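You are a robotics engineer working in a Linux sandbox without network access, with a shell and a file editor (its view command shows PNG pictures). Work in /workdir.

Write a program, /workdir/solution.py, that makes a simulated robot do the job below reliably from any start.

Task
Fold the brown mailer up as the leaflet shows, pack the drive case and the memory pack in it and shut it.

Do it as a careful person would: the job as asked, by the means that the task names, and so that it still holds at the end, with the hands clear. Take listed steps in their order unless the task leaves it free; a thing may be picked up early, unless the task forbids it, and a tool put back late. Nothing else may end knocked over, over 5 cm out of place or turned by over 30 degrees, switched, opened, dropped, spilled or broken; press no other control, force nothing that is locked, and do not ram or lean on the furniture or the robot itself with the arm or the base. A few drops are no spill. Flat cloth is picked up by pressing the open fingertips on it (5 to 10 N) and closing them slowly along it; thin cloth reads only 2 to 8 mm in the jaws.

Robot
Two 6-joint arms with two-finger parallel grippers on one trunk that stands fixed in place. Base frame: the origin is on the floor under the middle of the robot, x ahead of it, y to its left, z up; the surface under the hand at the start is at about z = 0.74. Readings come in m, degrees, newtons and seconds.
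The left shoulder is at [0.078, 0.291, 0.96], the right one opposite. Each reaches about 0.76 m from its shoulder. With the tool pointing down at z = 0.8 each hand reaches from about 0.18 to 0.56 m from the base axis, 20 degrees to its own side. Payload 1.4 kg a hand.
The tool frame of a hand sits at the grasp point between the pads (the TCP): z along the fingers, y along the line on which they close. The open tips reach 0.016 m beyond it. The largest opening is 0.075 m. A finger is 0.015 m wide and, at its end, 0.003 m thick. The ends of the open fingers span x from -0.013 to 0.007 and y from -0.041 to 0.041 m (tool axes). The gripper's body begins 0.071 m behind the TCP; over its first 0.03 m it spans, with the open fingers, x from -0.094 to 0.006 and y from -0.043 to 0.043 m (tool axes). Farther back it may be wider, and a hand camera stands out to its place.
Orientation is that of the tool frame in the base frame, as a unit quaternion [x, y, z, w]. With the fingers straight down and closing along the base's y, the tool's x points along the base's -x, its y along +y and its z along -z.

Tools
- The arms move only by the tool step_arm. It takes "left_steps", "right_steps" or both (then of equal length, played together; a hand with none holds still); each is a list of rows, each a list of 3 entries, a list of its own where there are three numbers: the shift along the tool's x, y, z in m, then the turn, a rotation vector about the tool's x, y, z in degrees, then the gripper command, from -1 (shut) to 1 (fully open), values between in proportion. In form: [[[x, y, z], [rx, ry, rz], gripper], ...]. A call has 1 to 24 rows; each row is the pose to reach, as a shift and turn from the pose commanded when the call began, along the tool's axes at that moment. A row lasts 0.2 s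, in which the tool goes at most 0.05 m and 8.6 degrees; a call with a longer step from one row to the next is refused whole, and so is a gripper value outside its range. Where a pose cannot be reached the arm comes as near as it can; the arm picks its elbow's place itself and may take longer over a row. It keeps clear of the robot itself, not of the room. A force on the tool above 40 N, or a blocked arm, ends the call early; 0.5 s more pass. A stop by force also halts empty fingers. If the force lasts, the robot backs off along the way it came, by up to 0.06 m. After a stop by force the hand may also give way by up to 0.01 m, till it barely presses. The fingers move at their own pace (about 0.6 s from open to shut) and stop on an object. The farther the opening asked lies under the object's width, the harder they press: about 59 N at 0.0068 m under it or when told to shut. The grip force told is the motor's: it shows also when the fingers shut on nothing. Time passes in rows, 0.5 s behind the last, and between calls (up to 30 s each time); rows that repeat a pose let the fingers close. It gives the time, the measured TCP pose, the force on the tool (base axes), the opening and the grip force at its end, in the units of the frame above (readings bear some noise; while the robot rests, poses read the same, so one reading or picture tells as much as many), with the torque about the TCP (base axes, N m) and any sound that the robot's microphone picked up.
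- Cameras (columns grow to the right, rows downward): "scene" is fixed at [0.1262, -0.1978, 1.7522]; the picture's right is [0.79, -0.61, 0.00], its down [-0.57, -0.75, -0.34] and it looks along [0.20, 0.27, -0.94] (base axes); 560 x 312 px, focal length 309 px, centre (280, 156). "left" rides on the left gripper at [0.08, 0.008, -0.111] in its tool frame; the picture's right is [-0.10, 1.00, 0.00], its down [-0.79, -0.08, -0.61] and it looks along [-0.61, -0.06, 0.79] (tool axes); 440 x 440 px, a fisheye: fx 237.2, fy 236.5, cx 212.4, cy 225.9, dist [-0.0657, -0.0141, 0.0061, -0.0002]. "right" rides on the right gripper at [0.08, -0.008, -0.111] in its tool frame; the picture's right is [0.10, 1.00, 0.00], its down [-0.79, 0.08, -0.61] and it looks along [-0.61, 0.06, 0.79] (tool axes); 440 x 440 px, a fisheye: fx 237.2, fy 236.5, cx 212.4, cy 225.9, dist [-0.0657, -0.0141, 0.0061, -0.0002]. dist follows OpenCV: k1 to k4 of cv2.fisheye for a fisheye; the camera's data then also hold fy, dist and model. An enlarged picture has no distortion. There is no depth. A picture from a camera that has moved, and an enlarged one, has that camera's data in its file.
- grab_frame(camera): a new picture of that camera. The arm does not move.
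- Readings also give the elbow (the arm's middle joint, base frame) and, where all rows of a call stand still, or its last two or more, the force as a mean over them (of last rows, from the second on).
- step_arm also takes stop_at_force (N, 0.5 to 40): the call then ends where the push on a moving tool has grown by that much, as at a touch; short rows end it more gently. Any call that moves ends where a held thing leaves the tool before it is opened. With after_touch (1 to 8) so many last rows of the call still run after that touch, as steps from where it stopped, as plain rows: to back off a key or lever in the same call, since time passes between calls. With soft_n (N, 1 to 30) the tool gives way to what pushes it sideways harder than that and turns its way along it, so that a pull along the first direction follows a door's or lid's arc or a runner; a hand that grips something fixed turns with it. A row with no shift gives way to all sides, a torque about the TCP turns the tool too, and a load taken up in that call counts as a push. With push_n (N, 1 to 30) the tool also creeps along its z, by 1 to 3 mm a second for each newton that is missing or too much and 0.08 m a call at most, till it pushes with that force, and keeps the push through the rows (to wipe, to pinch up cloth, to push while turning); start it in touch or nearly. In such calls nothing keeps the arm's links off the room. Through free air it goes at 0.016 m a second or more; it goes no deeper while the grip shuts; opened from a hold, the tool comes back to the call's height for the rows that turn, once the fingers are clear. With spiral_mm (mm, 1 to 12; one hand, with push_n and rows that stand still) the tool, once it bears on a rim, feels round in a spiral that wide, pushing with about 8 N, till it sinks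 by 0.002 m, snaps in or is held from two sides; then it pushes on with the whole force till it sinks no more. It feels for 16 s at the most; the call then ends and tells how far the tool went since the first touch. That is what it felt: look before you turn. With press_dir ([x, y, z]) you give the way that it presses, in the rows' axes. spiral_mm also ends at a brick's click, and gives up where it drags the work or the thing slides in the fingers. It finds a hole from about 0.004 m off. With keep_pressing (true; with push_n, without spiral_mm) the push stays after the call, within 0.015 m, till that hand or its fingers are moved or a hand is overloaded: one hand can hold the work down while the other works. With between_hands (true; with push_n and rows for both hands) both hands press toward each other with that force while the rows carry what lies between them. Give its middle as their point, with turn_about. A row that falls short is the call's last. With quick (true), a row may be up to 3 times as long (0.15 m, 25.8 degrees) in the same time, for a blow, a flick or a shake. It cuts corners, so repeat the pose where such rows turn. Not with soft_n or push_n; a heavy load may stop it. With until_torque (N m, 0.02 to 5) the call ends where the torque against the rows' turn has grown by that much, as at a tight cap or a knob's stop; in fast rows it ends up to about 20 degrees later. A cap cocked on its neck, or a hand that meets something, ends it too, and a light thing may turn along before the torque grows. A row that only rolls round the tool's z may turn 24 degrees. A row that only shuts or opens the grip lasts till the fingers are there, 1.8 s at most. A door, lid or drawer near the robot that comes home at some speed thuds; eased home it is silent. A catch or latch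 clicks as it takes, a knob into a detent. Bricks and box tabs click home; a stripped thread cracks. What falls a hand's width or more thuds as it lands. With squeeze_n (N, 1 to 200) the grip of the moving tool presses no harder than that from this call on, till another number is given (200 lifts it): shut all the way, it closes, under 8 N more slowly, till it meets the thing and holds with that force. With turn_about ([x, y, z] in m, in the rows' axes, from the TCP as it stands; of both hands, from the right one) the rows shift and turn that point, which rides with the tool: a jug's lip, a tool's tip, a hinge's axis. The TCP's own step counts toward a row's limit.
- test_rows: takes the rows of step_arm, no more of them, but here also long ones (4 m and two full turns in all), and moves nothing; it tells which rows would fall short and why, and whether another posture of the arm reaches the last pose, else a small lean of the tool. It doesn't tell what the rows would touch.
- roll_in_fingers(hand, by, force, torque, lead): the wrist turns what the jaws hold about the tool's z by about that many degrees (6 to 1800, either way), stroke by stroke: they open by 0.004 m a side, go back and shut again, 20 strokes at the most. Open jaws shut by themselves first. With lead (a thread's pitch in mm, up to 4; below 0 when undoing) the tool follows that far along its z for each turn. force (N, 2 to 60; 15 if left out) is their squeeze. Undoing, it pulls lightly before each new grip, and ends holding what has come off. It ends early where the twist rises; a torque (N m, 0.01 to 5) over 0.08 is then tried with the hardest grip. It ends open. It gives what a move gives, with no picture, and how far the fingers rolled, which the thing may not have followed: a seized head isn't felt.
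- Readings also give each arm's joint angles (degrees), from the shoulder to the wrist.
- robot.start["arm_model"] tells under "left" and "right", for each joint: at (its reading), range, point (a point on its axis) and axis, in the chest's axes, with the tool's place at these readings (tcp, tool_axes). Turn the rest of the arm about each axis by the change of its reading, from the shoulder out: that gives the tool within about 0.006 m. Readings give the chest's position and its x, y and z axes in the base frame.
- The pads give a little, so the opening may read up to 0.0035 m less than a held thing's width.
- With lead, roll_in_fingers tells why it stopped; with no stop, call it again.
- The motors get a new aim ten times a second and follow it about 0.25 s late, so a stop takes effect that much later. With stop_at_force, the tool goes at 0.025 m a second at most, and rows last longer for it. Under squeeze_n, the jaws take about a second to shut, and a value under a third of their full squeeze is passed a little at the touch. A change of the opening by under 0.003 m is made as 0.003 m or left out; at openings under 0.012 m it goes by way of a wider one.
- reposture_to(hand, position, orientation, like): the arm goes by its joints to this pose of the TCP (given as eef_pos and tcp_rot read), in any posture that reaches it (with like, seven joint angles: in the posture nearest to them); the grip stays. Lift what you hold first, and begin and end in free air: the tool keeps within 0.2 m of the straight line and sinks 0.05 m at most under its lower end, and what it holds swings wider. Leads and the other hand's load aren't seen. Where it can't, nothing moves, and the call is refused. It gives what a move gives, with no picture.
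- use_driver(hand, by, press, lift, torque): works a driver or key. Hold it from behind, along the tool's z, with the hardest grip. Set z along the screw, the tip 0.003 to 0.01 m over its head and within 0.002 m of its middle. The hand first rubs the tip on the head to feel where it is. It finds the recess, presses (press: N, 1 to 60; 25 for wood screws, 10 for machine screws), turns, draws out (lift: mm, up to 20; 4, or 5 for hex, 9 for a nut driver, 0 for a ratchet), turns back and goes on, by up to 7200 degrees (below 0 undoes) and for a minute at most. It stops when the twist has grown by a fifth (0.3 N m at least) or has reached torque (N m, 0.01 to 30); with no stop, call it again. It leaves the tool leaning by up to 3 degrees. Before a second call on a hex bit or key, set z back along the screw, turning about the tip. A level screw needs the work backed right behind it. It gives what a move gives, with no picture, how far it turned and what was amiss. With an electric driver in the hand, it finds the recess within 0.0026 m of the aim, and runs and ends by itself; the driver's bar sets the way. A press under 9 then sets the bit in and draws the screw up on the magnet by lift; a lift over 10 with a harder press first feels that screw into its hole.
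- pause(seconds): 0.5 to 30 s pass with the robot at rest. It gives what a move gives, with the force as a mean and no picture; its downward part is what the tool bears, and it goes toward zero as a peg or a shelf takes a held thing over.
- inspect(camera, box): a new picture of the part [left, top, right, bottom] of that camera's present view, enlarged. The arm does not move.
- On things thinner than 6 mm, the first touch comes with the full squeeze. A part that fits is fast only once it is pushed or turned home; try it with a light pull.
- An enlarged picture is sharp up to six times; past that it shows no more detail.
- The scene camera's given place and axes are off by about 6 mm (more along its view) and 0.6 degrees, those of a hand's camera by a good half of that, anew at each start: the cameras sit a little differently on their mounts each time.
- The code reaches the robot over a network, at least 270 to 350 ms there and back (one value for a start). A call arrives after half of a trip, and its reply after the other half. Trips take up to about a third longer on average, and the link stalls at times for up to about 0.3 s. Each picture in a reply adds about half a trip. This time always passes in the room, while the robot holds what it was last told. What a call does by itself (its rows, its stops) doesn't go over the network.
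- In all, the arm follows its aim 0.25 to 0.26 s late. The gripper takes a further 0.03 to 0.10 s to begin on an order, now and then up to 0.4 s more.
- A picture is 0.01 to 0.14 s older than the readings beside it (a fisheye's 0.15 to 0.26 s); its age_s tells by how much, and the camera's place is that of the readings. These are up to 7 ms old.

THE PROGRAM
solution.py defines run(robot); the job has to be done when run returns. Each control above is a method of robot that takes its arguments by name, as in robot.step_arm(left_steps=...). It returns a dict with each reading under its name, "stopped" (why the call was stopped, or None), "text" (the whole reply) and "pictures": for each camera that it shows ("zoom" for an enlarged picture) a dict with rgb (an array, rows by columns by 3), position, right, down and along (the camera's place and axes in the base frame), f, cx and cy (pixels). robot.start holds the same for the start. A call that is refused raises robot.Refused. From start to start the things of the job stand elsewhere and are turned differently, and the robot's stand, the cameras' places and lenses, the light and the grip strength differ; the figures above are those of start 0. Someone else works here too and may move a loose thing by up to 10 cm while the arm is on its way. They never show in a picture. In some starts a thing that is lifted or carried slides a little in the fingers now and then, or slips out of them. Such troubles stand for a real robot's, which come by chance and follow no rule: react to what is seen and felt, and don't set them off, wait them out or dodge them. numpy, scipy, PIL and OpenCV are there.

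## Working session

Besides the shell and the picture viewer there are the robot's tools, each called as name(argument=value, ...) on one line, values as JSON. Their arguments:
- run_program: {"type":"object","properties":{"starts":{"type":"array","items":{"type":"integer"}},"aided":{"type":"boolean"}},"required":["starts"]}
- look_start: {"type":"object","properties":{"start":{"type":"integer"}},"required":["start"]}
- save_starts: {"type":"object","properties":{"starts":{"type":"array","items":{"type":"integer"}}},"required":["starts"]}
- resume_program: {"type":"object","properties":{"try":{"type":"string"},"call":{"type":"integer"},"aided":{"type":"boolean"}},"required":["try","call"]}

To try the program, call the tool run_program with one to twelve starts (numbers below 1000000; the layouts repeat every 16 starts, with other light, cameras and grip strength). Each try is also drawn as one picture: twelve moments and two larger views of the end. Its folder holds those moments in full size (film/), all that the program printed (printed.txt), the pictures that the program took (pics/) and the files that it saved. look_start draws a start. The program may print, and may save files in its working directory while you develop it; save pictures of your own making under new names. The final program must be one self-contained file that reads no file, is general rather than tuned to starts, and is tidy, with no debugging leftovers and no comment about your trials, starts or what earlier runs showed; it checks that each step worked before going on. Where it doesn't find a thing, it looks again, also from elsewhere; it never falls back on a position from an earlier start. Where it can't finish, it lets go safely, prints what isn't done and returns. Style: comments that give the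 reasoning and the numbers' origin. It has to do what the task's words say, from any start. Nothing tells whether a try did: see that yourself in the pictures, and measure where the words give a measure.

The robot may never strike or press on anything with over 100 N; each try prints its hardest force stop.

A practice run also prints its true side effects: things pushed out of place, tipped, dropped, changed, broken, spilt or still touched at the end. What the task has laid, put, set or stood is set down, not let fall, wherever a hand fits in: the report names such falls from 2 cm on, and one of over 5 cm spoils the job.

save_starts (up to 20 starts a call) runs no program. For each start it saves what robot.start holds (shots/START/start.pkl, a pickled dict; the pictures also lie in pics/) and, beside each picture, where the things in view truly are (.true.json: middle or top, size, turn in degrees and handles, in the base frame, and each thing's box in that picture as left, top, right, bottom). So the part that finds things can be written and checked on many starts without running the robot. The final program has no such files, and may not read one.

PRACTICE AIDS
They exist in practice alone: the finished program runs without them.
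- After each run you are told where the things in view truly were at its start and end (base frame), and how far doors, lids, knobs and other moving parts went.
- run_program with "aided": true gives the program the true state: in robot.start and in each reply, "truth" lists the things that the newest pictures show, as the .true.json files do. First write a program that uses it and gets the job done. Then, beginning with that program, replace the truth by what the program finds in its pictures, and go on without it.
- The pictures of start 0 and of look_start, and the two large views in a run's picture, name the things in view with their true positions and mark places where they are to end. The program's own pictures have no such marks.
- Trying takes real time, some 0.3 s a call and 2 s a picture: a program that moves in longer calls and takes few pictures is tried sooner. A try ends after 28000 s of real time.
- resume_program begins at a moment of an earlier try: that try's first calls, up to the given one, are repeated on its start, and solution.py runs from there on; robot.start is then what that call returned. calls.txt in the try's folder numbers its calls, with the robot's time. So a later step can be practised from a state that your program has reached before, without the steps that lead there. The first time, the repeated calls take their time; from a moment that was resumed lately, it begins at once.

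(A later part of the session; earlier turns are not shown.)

```bash
cd /workdir; ls; ls dev dev/src; wc -l dev/src/*
```

```text
__pycache__
dev
pics
runs
shots
solution.py
start0
dev:
a1.py
a2.py
a3.py
bodyB.pkl
build.sh
cal.pkl
cal1.py
cal2.py
cal3.py
cal4.py
cal5.py
clear.py
devutil.py
e1.py
e10.py
e11.py
e12.py
e13.py
e14.py
e15.py
e16.py
e17.py
e18.py
e19.py
e2.py
e20.py
e21.py
e22.py
e23.py
e24.py
e25.py
e26.py
e27.py
e28.py
e29.py
e3.py
e30.py
e31.py
e32.py
e33.py
e34.py
e35.py
e36.py
e37.py
e38.py
e39.py
e4.py
e40.py
e5.py
e6.py
e7.py
e8.py
e9.py
edges.py
fit0.py
geo.py
last.sh
lib0.py
mont.py
off.py
outl.py
p1.py
p10.py
p11.py
p12.py
p13.py
p2.py
p3.py
p4.py
p5.py
p6.py
p7.py
p8.py
p9.py
pr.sh
rect1.py
rect2.py
src
tip0.py
tip1.py

dev/src:
10_geom.py
20_arm.py
30_view.py
40_mailer.py
50_rig.py
55_free.py
60_calib.py
70_fold.py
75_job.py
77_pack.py
78_lid.py
  126 dev/src/10_geom.py
  152 dev/src/20_arm.py
   90 dev/src/30_view.py
  198 dev/src/40_mailer.py
  138 dev/src/50_rig.py
   99 dev/src/55_free.py
   54 dev/src/60_calib.py
   35 dev/src/70_fold.py
  379 dev/src/75_job.py
   68 dev/src/77_pack.py
   97 dev/src/78_lid.py
 1436 total
```

```bash
cd /workdir/dev; cat src/10_geom.py src/20_arm.py src/30_view.py
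```

```text
import re

import cv2
import numpy as np
from scipy.ndimage import map_coordinates
from scipy.spatial import cKDTree
from scipy.spatial.transform import Rotation

# Lengths are in mm throughout; metres appear only where the robot is spoken to.
TABLE = 740.0
X, Y, Z = np.eye(3)


class Failed(Exception):
    """A step could not be made to work."""


# ------------------------------------------------------------------ geometry

def unit(v):
    v = np.asarray(v, float)
    return v / np.linalg.norm(v, axis=-1, keepdims=True)


def cross(a, b):
    """np.cross without its overhead, which would dominate the arm's kinematics."""
    return a[..., [1, 2, 0]] * b[..., [2, 0, 1]] - a[..., [2, 0, 1]] * b[..., [1, 2, 0]]


def spin(v):
    """Rotation matrix of a rotation vector (radians)."""
    a = np.sqrt(v @ v)
    if a < 1e-12:
        return np.eye(3)
    x, y, z = v / a
    k = np.array([[0, -z, y], [z, 0, -x], [-y, x, 0]])
    return np.eye(3) + np.sin(a) * k + (1 - np.cos(a)) * k @ k


def rot(axis, deg):
    return spin(unit(axis) * np.radians(deg))


def rotvec(R):
    v = np.array([R[2, 1] - R[1, 2], R[0, 2] - R[2, 0], R[1, 0] - R[0, 1]]) / 2
    s, c = np.sqrt(v @ v), (np.trace(R) - 1) / 2
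    if c < -0.9:
        return Rotation.from_matrix(R).as_rotvec()
    return v if s < 1e-9 else v * np.arctan2(s, c) / s


def pose(p=(0, 0, 0), R=None):
    T = np.eye(4)
    T[:3, 3] = p
    if R is not None:
        T[:3, :3] = R
    return T


def twist(d):
    """Pose from a shift and a rotation vector."""
    return pose(d[:3], spin(d[3:]))


def inv(T):
    return pose(-T[:3, :3].T @ T[:3, 3], T[:3, :3].T)


def apply(T, P):
    return np.asarray(P, float) @ T[:3, :3].T + T[:3, 3]


def gap(A, B):
    """Shift and rotation vector, in the outer frame's axes, that take pose A to pose B."""
    return np.r_[B[:3, 3] - A[:3, 3], rotvec(B[:3, :3] @ A[:3, :3].T)]


def blend(A, B, f):
    d = gap(A, B) * f
    return pose(A[:3, 3] + d[:3], spin(d[3:]) @ A[:3, :3])


def apart(A, B):
    """Distance (mm) and angle (degrees) between two poses."""
    d = gap(A, B)
    return np.linalg.norm(d[:3]), np.degrees(np.linalg.norm(d[3:]))


def shifted(T, d):
    return pose(d) @ T


def polar(r, deg):
    return r * np.cos(deg * DEG), r * np.sin(deg * DEG)


def steps(first, last, most):
    """Even steps of at most `most` from after `first` up to `last`."""
    return np.linspace(first, last, max(1, int(np.ceil(abs(last - first) / most))) + 1)[1:]


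def grid(*spans, step):
    """Points that fill a box, given as a (low, high) span for each axis."""
    axes = [np.linspace(a, b, int(np.ceil((b - a) / step)) + 1) for a, b in spans]
    return np.stack(np.meshgrid(*axes), -1).reshape(-1, len(spans))


def on_table(x, y, yaw):
    return pose((x, y, TABLE), rot(Z, yaw))


def wrap(deg, period=360):
    return (deg + period / 2) % period - period / 2


def along_edges(chains, step):
    """Evenly spaced points on polylines, with the direction of the line at each."""
    points, ways = [], []
    for chain in chains:
        for a, b in zip(np.array(chain[:-1], float), np.array(chain[1:], float)):
            n = max(1, int(np.linalg.norm(b - a) / step))
            points += [a + (b - a) * (i + 0.5) / n for i in range(n)]
            ways += [unit(b - a)] * n
    return np.array(points), np.array(ways)


# ------------------------------------------------------------------ the arms

DEG = np.pi / 180
JOINTS = [0, 1, 3, 4, 5, 6]      # the third of the seven listed joints does not exist


class Arm:
    """One arm: the kinematics that its readings follow, and where it truly is.

    The readings come from the motors. The true hand differs from them by what `error` holds:
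    the place of the arm's foot (6), the joints' zeros (6), the camera's seat on the hand (6),
    the joints' sag per N m of weight (6) and their play (6). It is fitted anew at each start.
    """
    FOOT, ZERO, SEAT, SAG, PLAY = (slice(6 * i, 6 * i + 6) for i in range(5))
    # Usual values and spreads of the errors; the seat's are those given for the hand cameras.
    USUAL = np.r_[0, 0, 0, 0, -.7 * DEG, np.zeros(13), np.array([0, .06, .05, .4, .4, 0]) * DEG,
                  np.array([.16, .05, .01, .11, .09, .08]) * DEG]
    SPREAD = np.r_[[12] * 3, np.array([.2, .5, .2, .8, .8, .8, 2.5, 2.5, 2.5]) * DEG,
                   [3.5] * 3, [.3 * DEG] * 3, np.array([.001, .02, .03, .1, .15, .001]) * DEG,
                   [.025 * DEG] * 6]
    # A moving joint trails its command by its friction over its stiffness.
    FRICTION = np.array([.24, .76, .56, .40, .44, .44]) * DEG
    STIFFNESS = np.array([80, 80, 80, 10, 10, 10])                   # N m / rad

    def __init__(self, name, start):
        self.name, self.side = name, 1 if name == "left" else -1
        model, chest = start["arm_model"][name], np.array(start["chest position"])
        self.home = np.radians(model["at"])[JOINTS]
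        self.low, self.high = np.radians(model["range"])[JOINTS].T
        self.points = (np.array(model["point"])[JOINTS] + chest) * 1000
        self.axes = unit(np.array(model["axis"])[JOINTS])
        self.tool = pose((model["tcp"] + chest) * 1000,
                         Rotation.from_matrix(np.array(model["tool_axes"]).T).as_matrix())
        self.mount = inv(self.tool) @ stated_pose(start["pictures"][name])
        self.error = self.USUAL.copy()
        self.q = self.home.copy()           # motor angles as last read
        self.aim = self.home.copy()         # motor angles wanted at the end of the last move
        self.sent = self.home.copy()        # motor angles commanded to get there
        self.way = np.zeros(6)              # the way each joint last went
        self.goal = self.tool.copy()        # true pose wanted at the end of the last move
        self.load = np.zeros(3)             # force (N) with which the hand is meant to press
        self.grip, self.opening = 1.0, start[name + "_opening"] * 1000

    def chain(self, q):
        """Tool pose, joint points and joint axes of the ideal arm."""
        R, t, points, axes = np.eye(3), np.zeros(3), np.empty((6, 3)), np.empty((6, 3))
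        for i in range(6):
            points[i], axes[i] = R @ self.points[i] + t, R @ self.axes[i]
            R = R @ spin(self.axes[i] * (q[i] - self.home[i]))
            t = points[i] - R @ self.points[i]
        return pose(t, R) @ self.tool, points, axes

    def jacobian(self, q):
        T, points, axes = self.chain(q)
        return T, np.vstack([cross(axes, T[:3, 3] - points).T, axes.T])

    def weight_torques(self, q):
        """N m on each joint from point masses (kg) for upper arm, forearm, wrist and hand."""
        T, points, axes = self.chain(q)
        masses = (((points[1] + points[2]) / 2, 1.2, 2), ((points[2] + points[3]) / 2, 0.9, 3),
                  (points[4], 0.45, 4), (apply(T, (-40, 0, -110)), 0.9, 6))
        torque = np.zeros(6)
        for at, kg, n in masses:
            torque[:n] -= 9.81e-3 * kg * cross(axes[:n], at - points[:n])[:, 2]
        return torque

    def bend(self, q, way, error, torque=None):
        """How far the links are from the motors' angles."""
        torque = self.weight_torques(q) if torque is None else torque
        # Play is taken up behind the motion in the big joints, by the hand's weight in the wrist.
        slack = np.r_[-way[:3], np.tanh(torque[3:] / 0.05)]
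        return error[self.ZERO] + error[self.SAG] * torque + error[self.PLAY] * slack

    @staticmethod
    def foot(error):
        middle = pose((400, 0, TABLE))      # turned about the work, so shifts and turns decouple
        return middle @ twist(error[Arm.FOOT]) @ inv(middle)

    def true_pose(self, q=None, way=None, error=None, torque=None):
        q, way = self.q if q is None else q, self.way if way is None else way
        error = self.error if error is None else error
        return self.foot(error) @ self.chain(q + self.bend(q, way, error, torque))[0]

    def camera_seat(self, error=None):
        return self.mount @ twist((self.error if error is None else error)[self.SEAT])

    def ideal_angles(self, T, q, margin=0.0):
        """Angles near q that put the ideal arm at T, and by how much (about mm) it misses."""
        weight = np.array([1, 1, 1, 200, 200, 200])
        for _ in range(40):
            now, J = self.jacobian(q)
            miss, J = gap(now, T) * weight, J * weight[:, None]
            step = np.linalg.solve(J.T @ J + 20 * np.eye(6), J.T @ miss)
            new = np.clip(q + step * min(1, 0.35 / (np.abs(step).max() + 1e-12)),
                          self.low + margin, self.high - margin)
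            done, q = np.abs(new - q).max() < 2e-5, new
            if done:
                break
        return q, np.linalg.norm(miss)

    def angles_for(self, T, q, way=None):
        """Motor angles near q that truly put the hand at T, and the miss."""
        way = self.way if way is None else way
        links, miss = self.ideal_angles(inv(self.foot(self.error)) @ T, q, -0.2)
        q = links - self.bend(links, way, self.error)
        inside = np.clip(q, self.low + DEG, self.high - DEG)
        return inside, miss + 200 * np.abs(inside - q).max()

    def read(self, reply):
        """Motor angles from the rounded joint and pose readings together."""
        q = np.radians(reply[self.name + "_joint angles"])[JOINTS]
        T = pose(np.array(reply[self.name + "_eef_pos"]) * 1000,
                 Rotation.from_quat(reply[self.name + "_tcp_rot"]).as_matrix())
        now, J = self.jacobian(q)
        weight = 1 / np.array([.15, .15, .15, 6e-4, 6e-4, 6e-4])
        J = J * weight[:, None]
        self.q = q + np.linalg.solve(J.T @ J + np.eye(6) / (.03 * DEG) ** 2,
                                     J.T @ (gap(now, T) * weight))
        self.opening = reply[self.name + "_opening"] * 1000
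        self.force = np.array(reply[self.name + "_ft_force"])
        self.torque = np.array(reply[self.name + "_ft_torque"])

    def command_for(self, T, load):
        """Motor command that brings the hand to T next, pressing with `load` (N) at the tips.

        Each joint is led by its friction in the way it has to go, so that it does not trail.
        """
        q, miss = self.angles_for(T, self.aim)
        turn = q - self.aim
        way = np.where(np.abs(turn) > 0.04 * DEG, np.sign(turn), self.way)
        q = q + self.error[self.PLAY] * np.r_[(way - self.way)[:3], 0, 0, 0]
        self.aim, self.way, self.goal, self.load = q, way, T, np.asarray(load, float)
        return q + 0.85 * self.FRICTION * way + self.give(q, self.load), miss

    def loaded_pose(self):
        """The true pose, with the sag from what the hand now presses on."""
        pushed = self.jacobian(self.q)[1].T @ np.r_[self.force / 1000, self.torque]
        return self.true_pose(torque=self.weight_torques(self.q) + pushed)

    def tip(self):
        return apply(self.true_pose(), (0, 0, TIP))

    def tip_error(self):
        return self.tip() - apply(self.goal, (0, 0, TIP))

    def give(self, q, load):
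        """Turn of the soft joints under a force (N) at the fingertips, and a torque (N m) if given."""
        T, points, axes = self.chain(q)
        levers = np.c_[cross(axes, apply(T, (0, 0, TIP)) - points) / 1000, axes]
        return levers[:, :len(load)] @ load / self.STIFFNESS


# ------------------------------------------------------------------ pictures

TIP = 16.0      # the fingertips end this far beyond the tool's origin


def stated_pose(picture):
    axes = np.array([picture["right"], picture["down"], picture["along"]], float).T
    return pose(np.array(picture["position"]) * 1000, Rotation.from_matrix(axes).as_matrix())


class View:
    """A picture with its lens and the best known pose of its camera."""

    def __init__(self, picture, camera=None):
        self.lens, self.rgb = picture, np.asarray(picture["rgb"])
        self.camera = stated_pose(picture) if camera is None else camera
        smooth = cv2.GaussianBlur(self.rgb.astype(np.float32), (0, 0), 0.6)
        self.light = smooth.sum(2)
        self.red = smooth[..., 0] - smooth[..., 1]      # above zero on card, below on the mat

    def project(self, P, camera=None):
        lens = self.lens
        x, y, z = apply(inv(self.camera if camera is None else camera), np.atleast_2d(P)).T
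        if "dist" in lens:
            r, k = np.hypot(x, y), lens["dist"]
            a = np.arctan2(r, z)
            a2 = a * a
            s = a * (1 + a2 * (k[0] + a2 * (k[1] + a2 * (k[2] + a2 * k[3])))) / (r + 1e-9)
        else:
            s = 1 / np.maximum(z, 1e-3)
        return np.c_[lens["cx"] + lens["f"] * x * s, lens["cy"] + lens.get("fy", lens["f"]) * y * s]

    @staticmethod
    def sample(image, uv):
        """Values at picture coordinates, in which a pixel's middle is at 0.5."""
        return map_coordinates(image, [uv[..., 1] - .5, uv[..., 0] - .5], order=1, cval=0)

    def across(self, P, way, out, camera=None):
        """Where edge points appear, and the normal of the edge there on the side of `out`."""
        uv = self.project(P, camera)
        t = self.project(P + way, camera) - uv
        n = unit(np.c_[t[:, 1], -t[:, 0]] + 1e-9)
        return uv, n * np.sign(((self.project(P + out, camera) - uv) * n).sum(1))[:, None]


def strongest_step(profile, allowed, offsets, least):
    """Place of the steepest allowed fall in each profile, sampled every half pixel."""
    fall = profile[:, 4:-8] - profile[:, 8:-4]
    offsets = offsets[6:-6]
    score = np.where(allowed, fall, 0) * (1 - 0.3 * (offsets / offsets[-1]) ** 2)
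    rows, k = np.arange(len(fall)), score.argmax(1)
    found = (score[rows, k] > least) & (k > 0) & (k < len(offsets) - 1)
    k = np.clip(k, 1, len(offsets) - 2)
    a, b, c = fall[rows, k - 1], fall[rows, k], fall[rows, k + 1]
    return offsets[k] + 0.5 * np.clip((a - c) / np.minimum(2 * (a - 2 * b + c), -1e-6), -1, 1), found


def card_edges(view, uv, n, reach):
    """How far along n from uv brown card gives way to green mat, and where it does at all."""
    offsets = np.arange(-reach - 3, reach + 3.01, 0.5)
    at = uv[:, None] + offsets[None, :, None] * n[:, None]
    red = view.sample(view.red, at)
    hue = red / (view.sample(view.light, at) + 60)
    return strongest_step(red, (hue[:, :-12] > 0.02) & (hue[:, 12:] < -0.025), offsets, 10)


def finger_edges(view, uv, n, reach):
    """The same for a dark finger against anything lighter."""
    offsets = np.arange(-reach - 3, reach + 3.01, 0.5)
    light = view.sample(view.light, uv[:, None] + offsets[None, :, None] * n[:, None])
    return strongest_step(-light, light[:, :-12] < 0.75 * light[:, 12:], offsets, 25)


def solve_robust(residual, x, steps, pull, scale, rounds=4):
    """Gauss-Newton that lets residuals far over `scale` go.

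    `pull` is the prior as (mean, spread). Returns the solution, its information matrix and
    the residuals.
    """
    mean, spread = pull
    for _ in range(rounds):
        r = residual(x)
        J = np.array([(residual(x + d) - r) / d.sum() for d in np.diag(steps)]).T
        weighted = J / (scale ** 2 + r ** 2)[:, None]
        info = weighted.T @ J
        x = x - np.linalg.solve(info + np.diag(spread ** -2.0),
                                weighted.T @ r + (x - mean) / spread ** 2)
    return x, info, residual(x)
```

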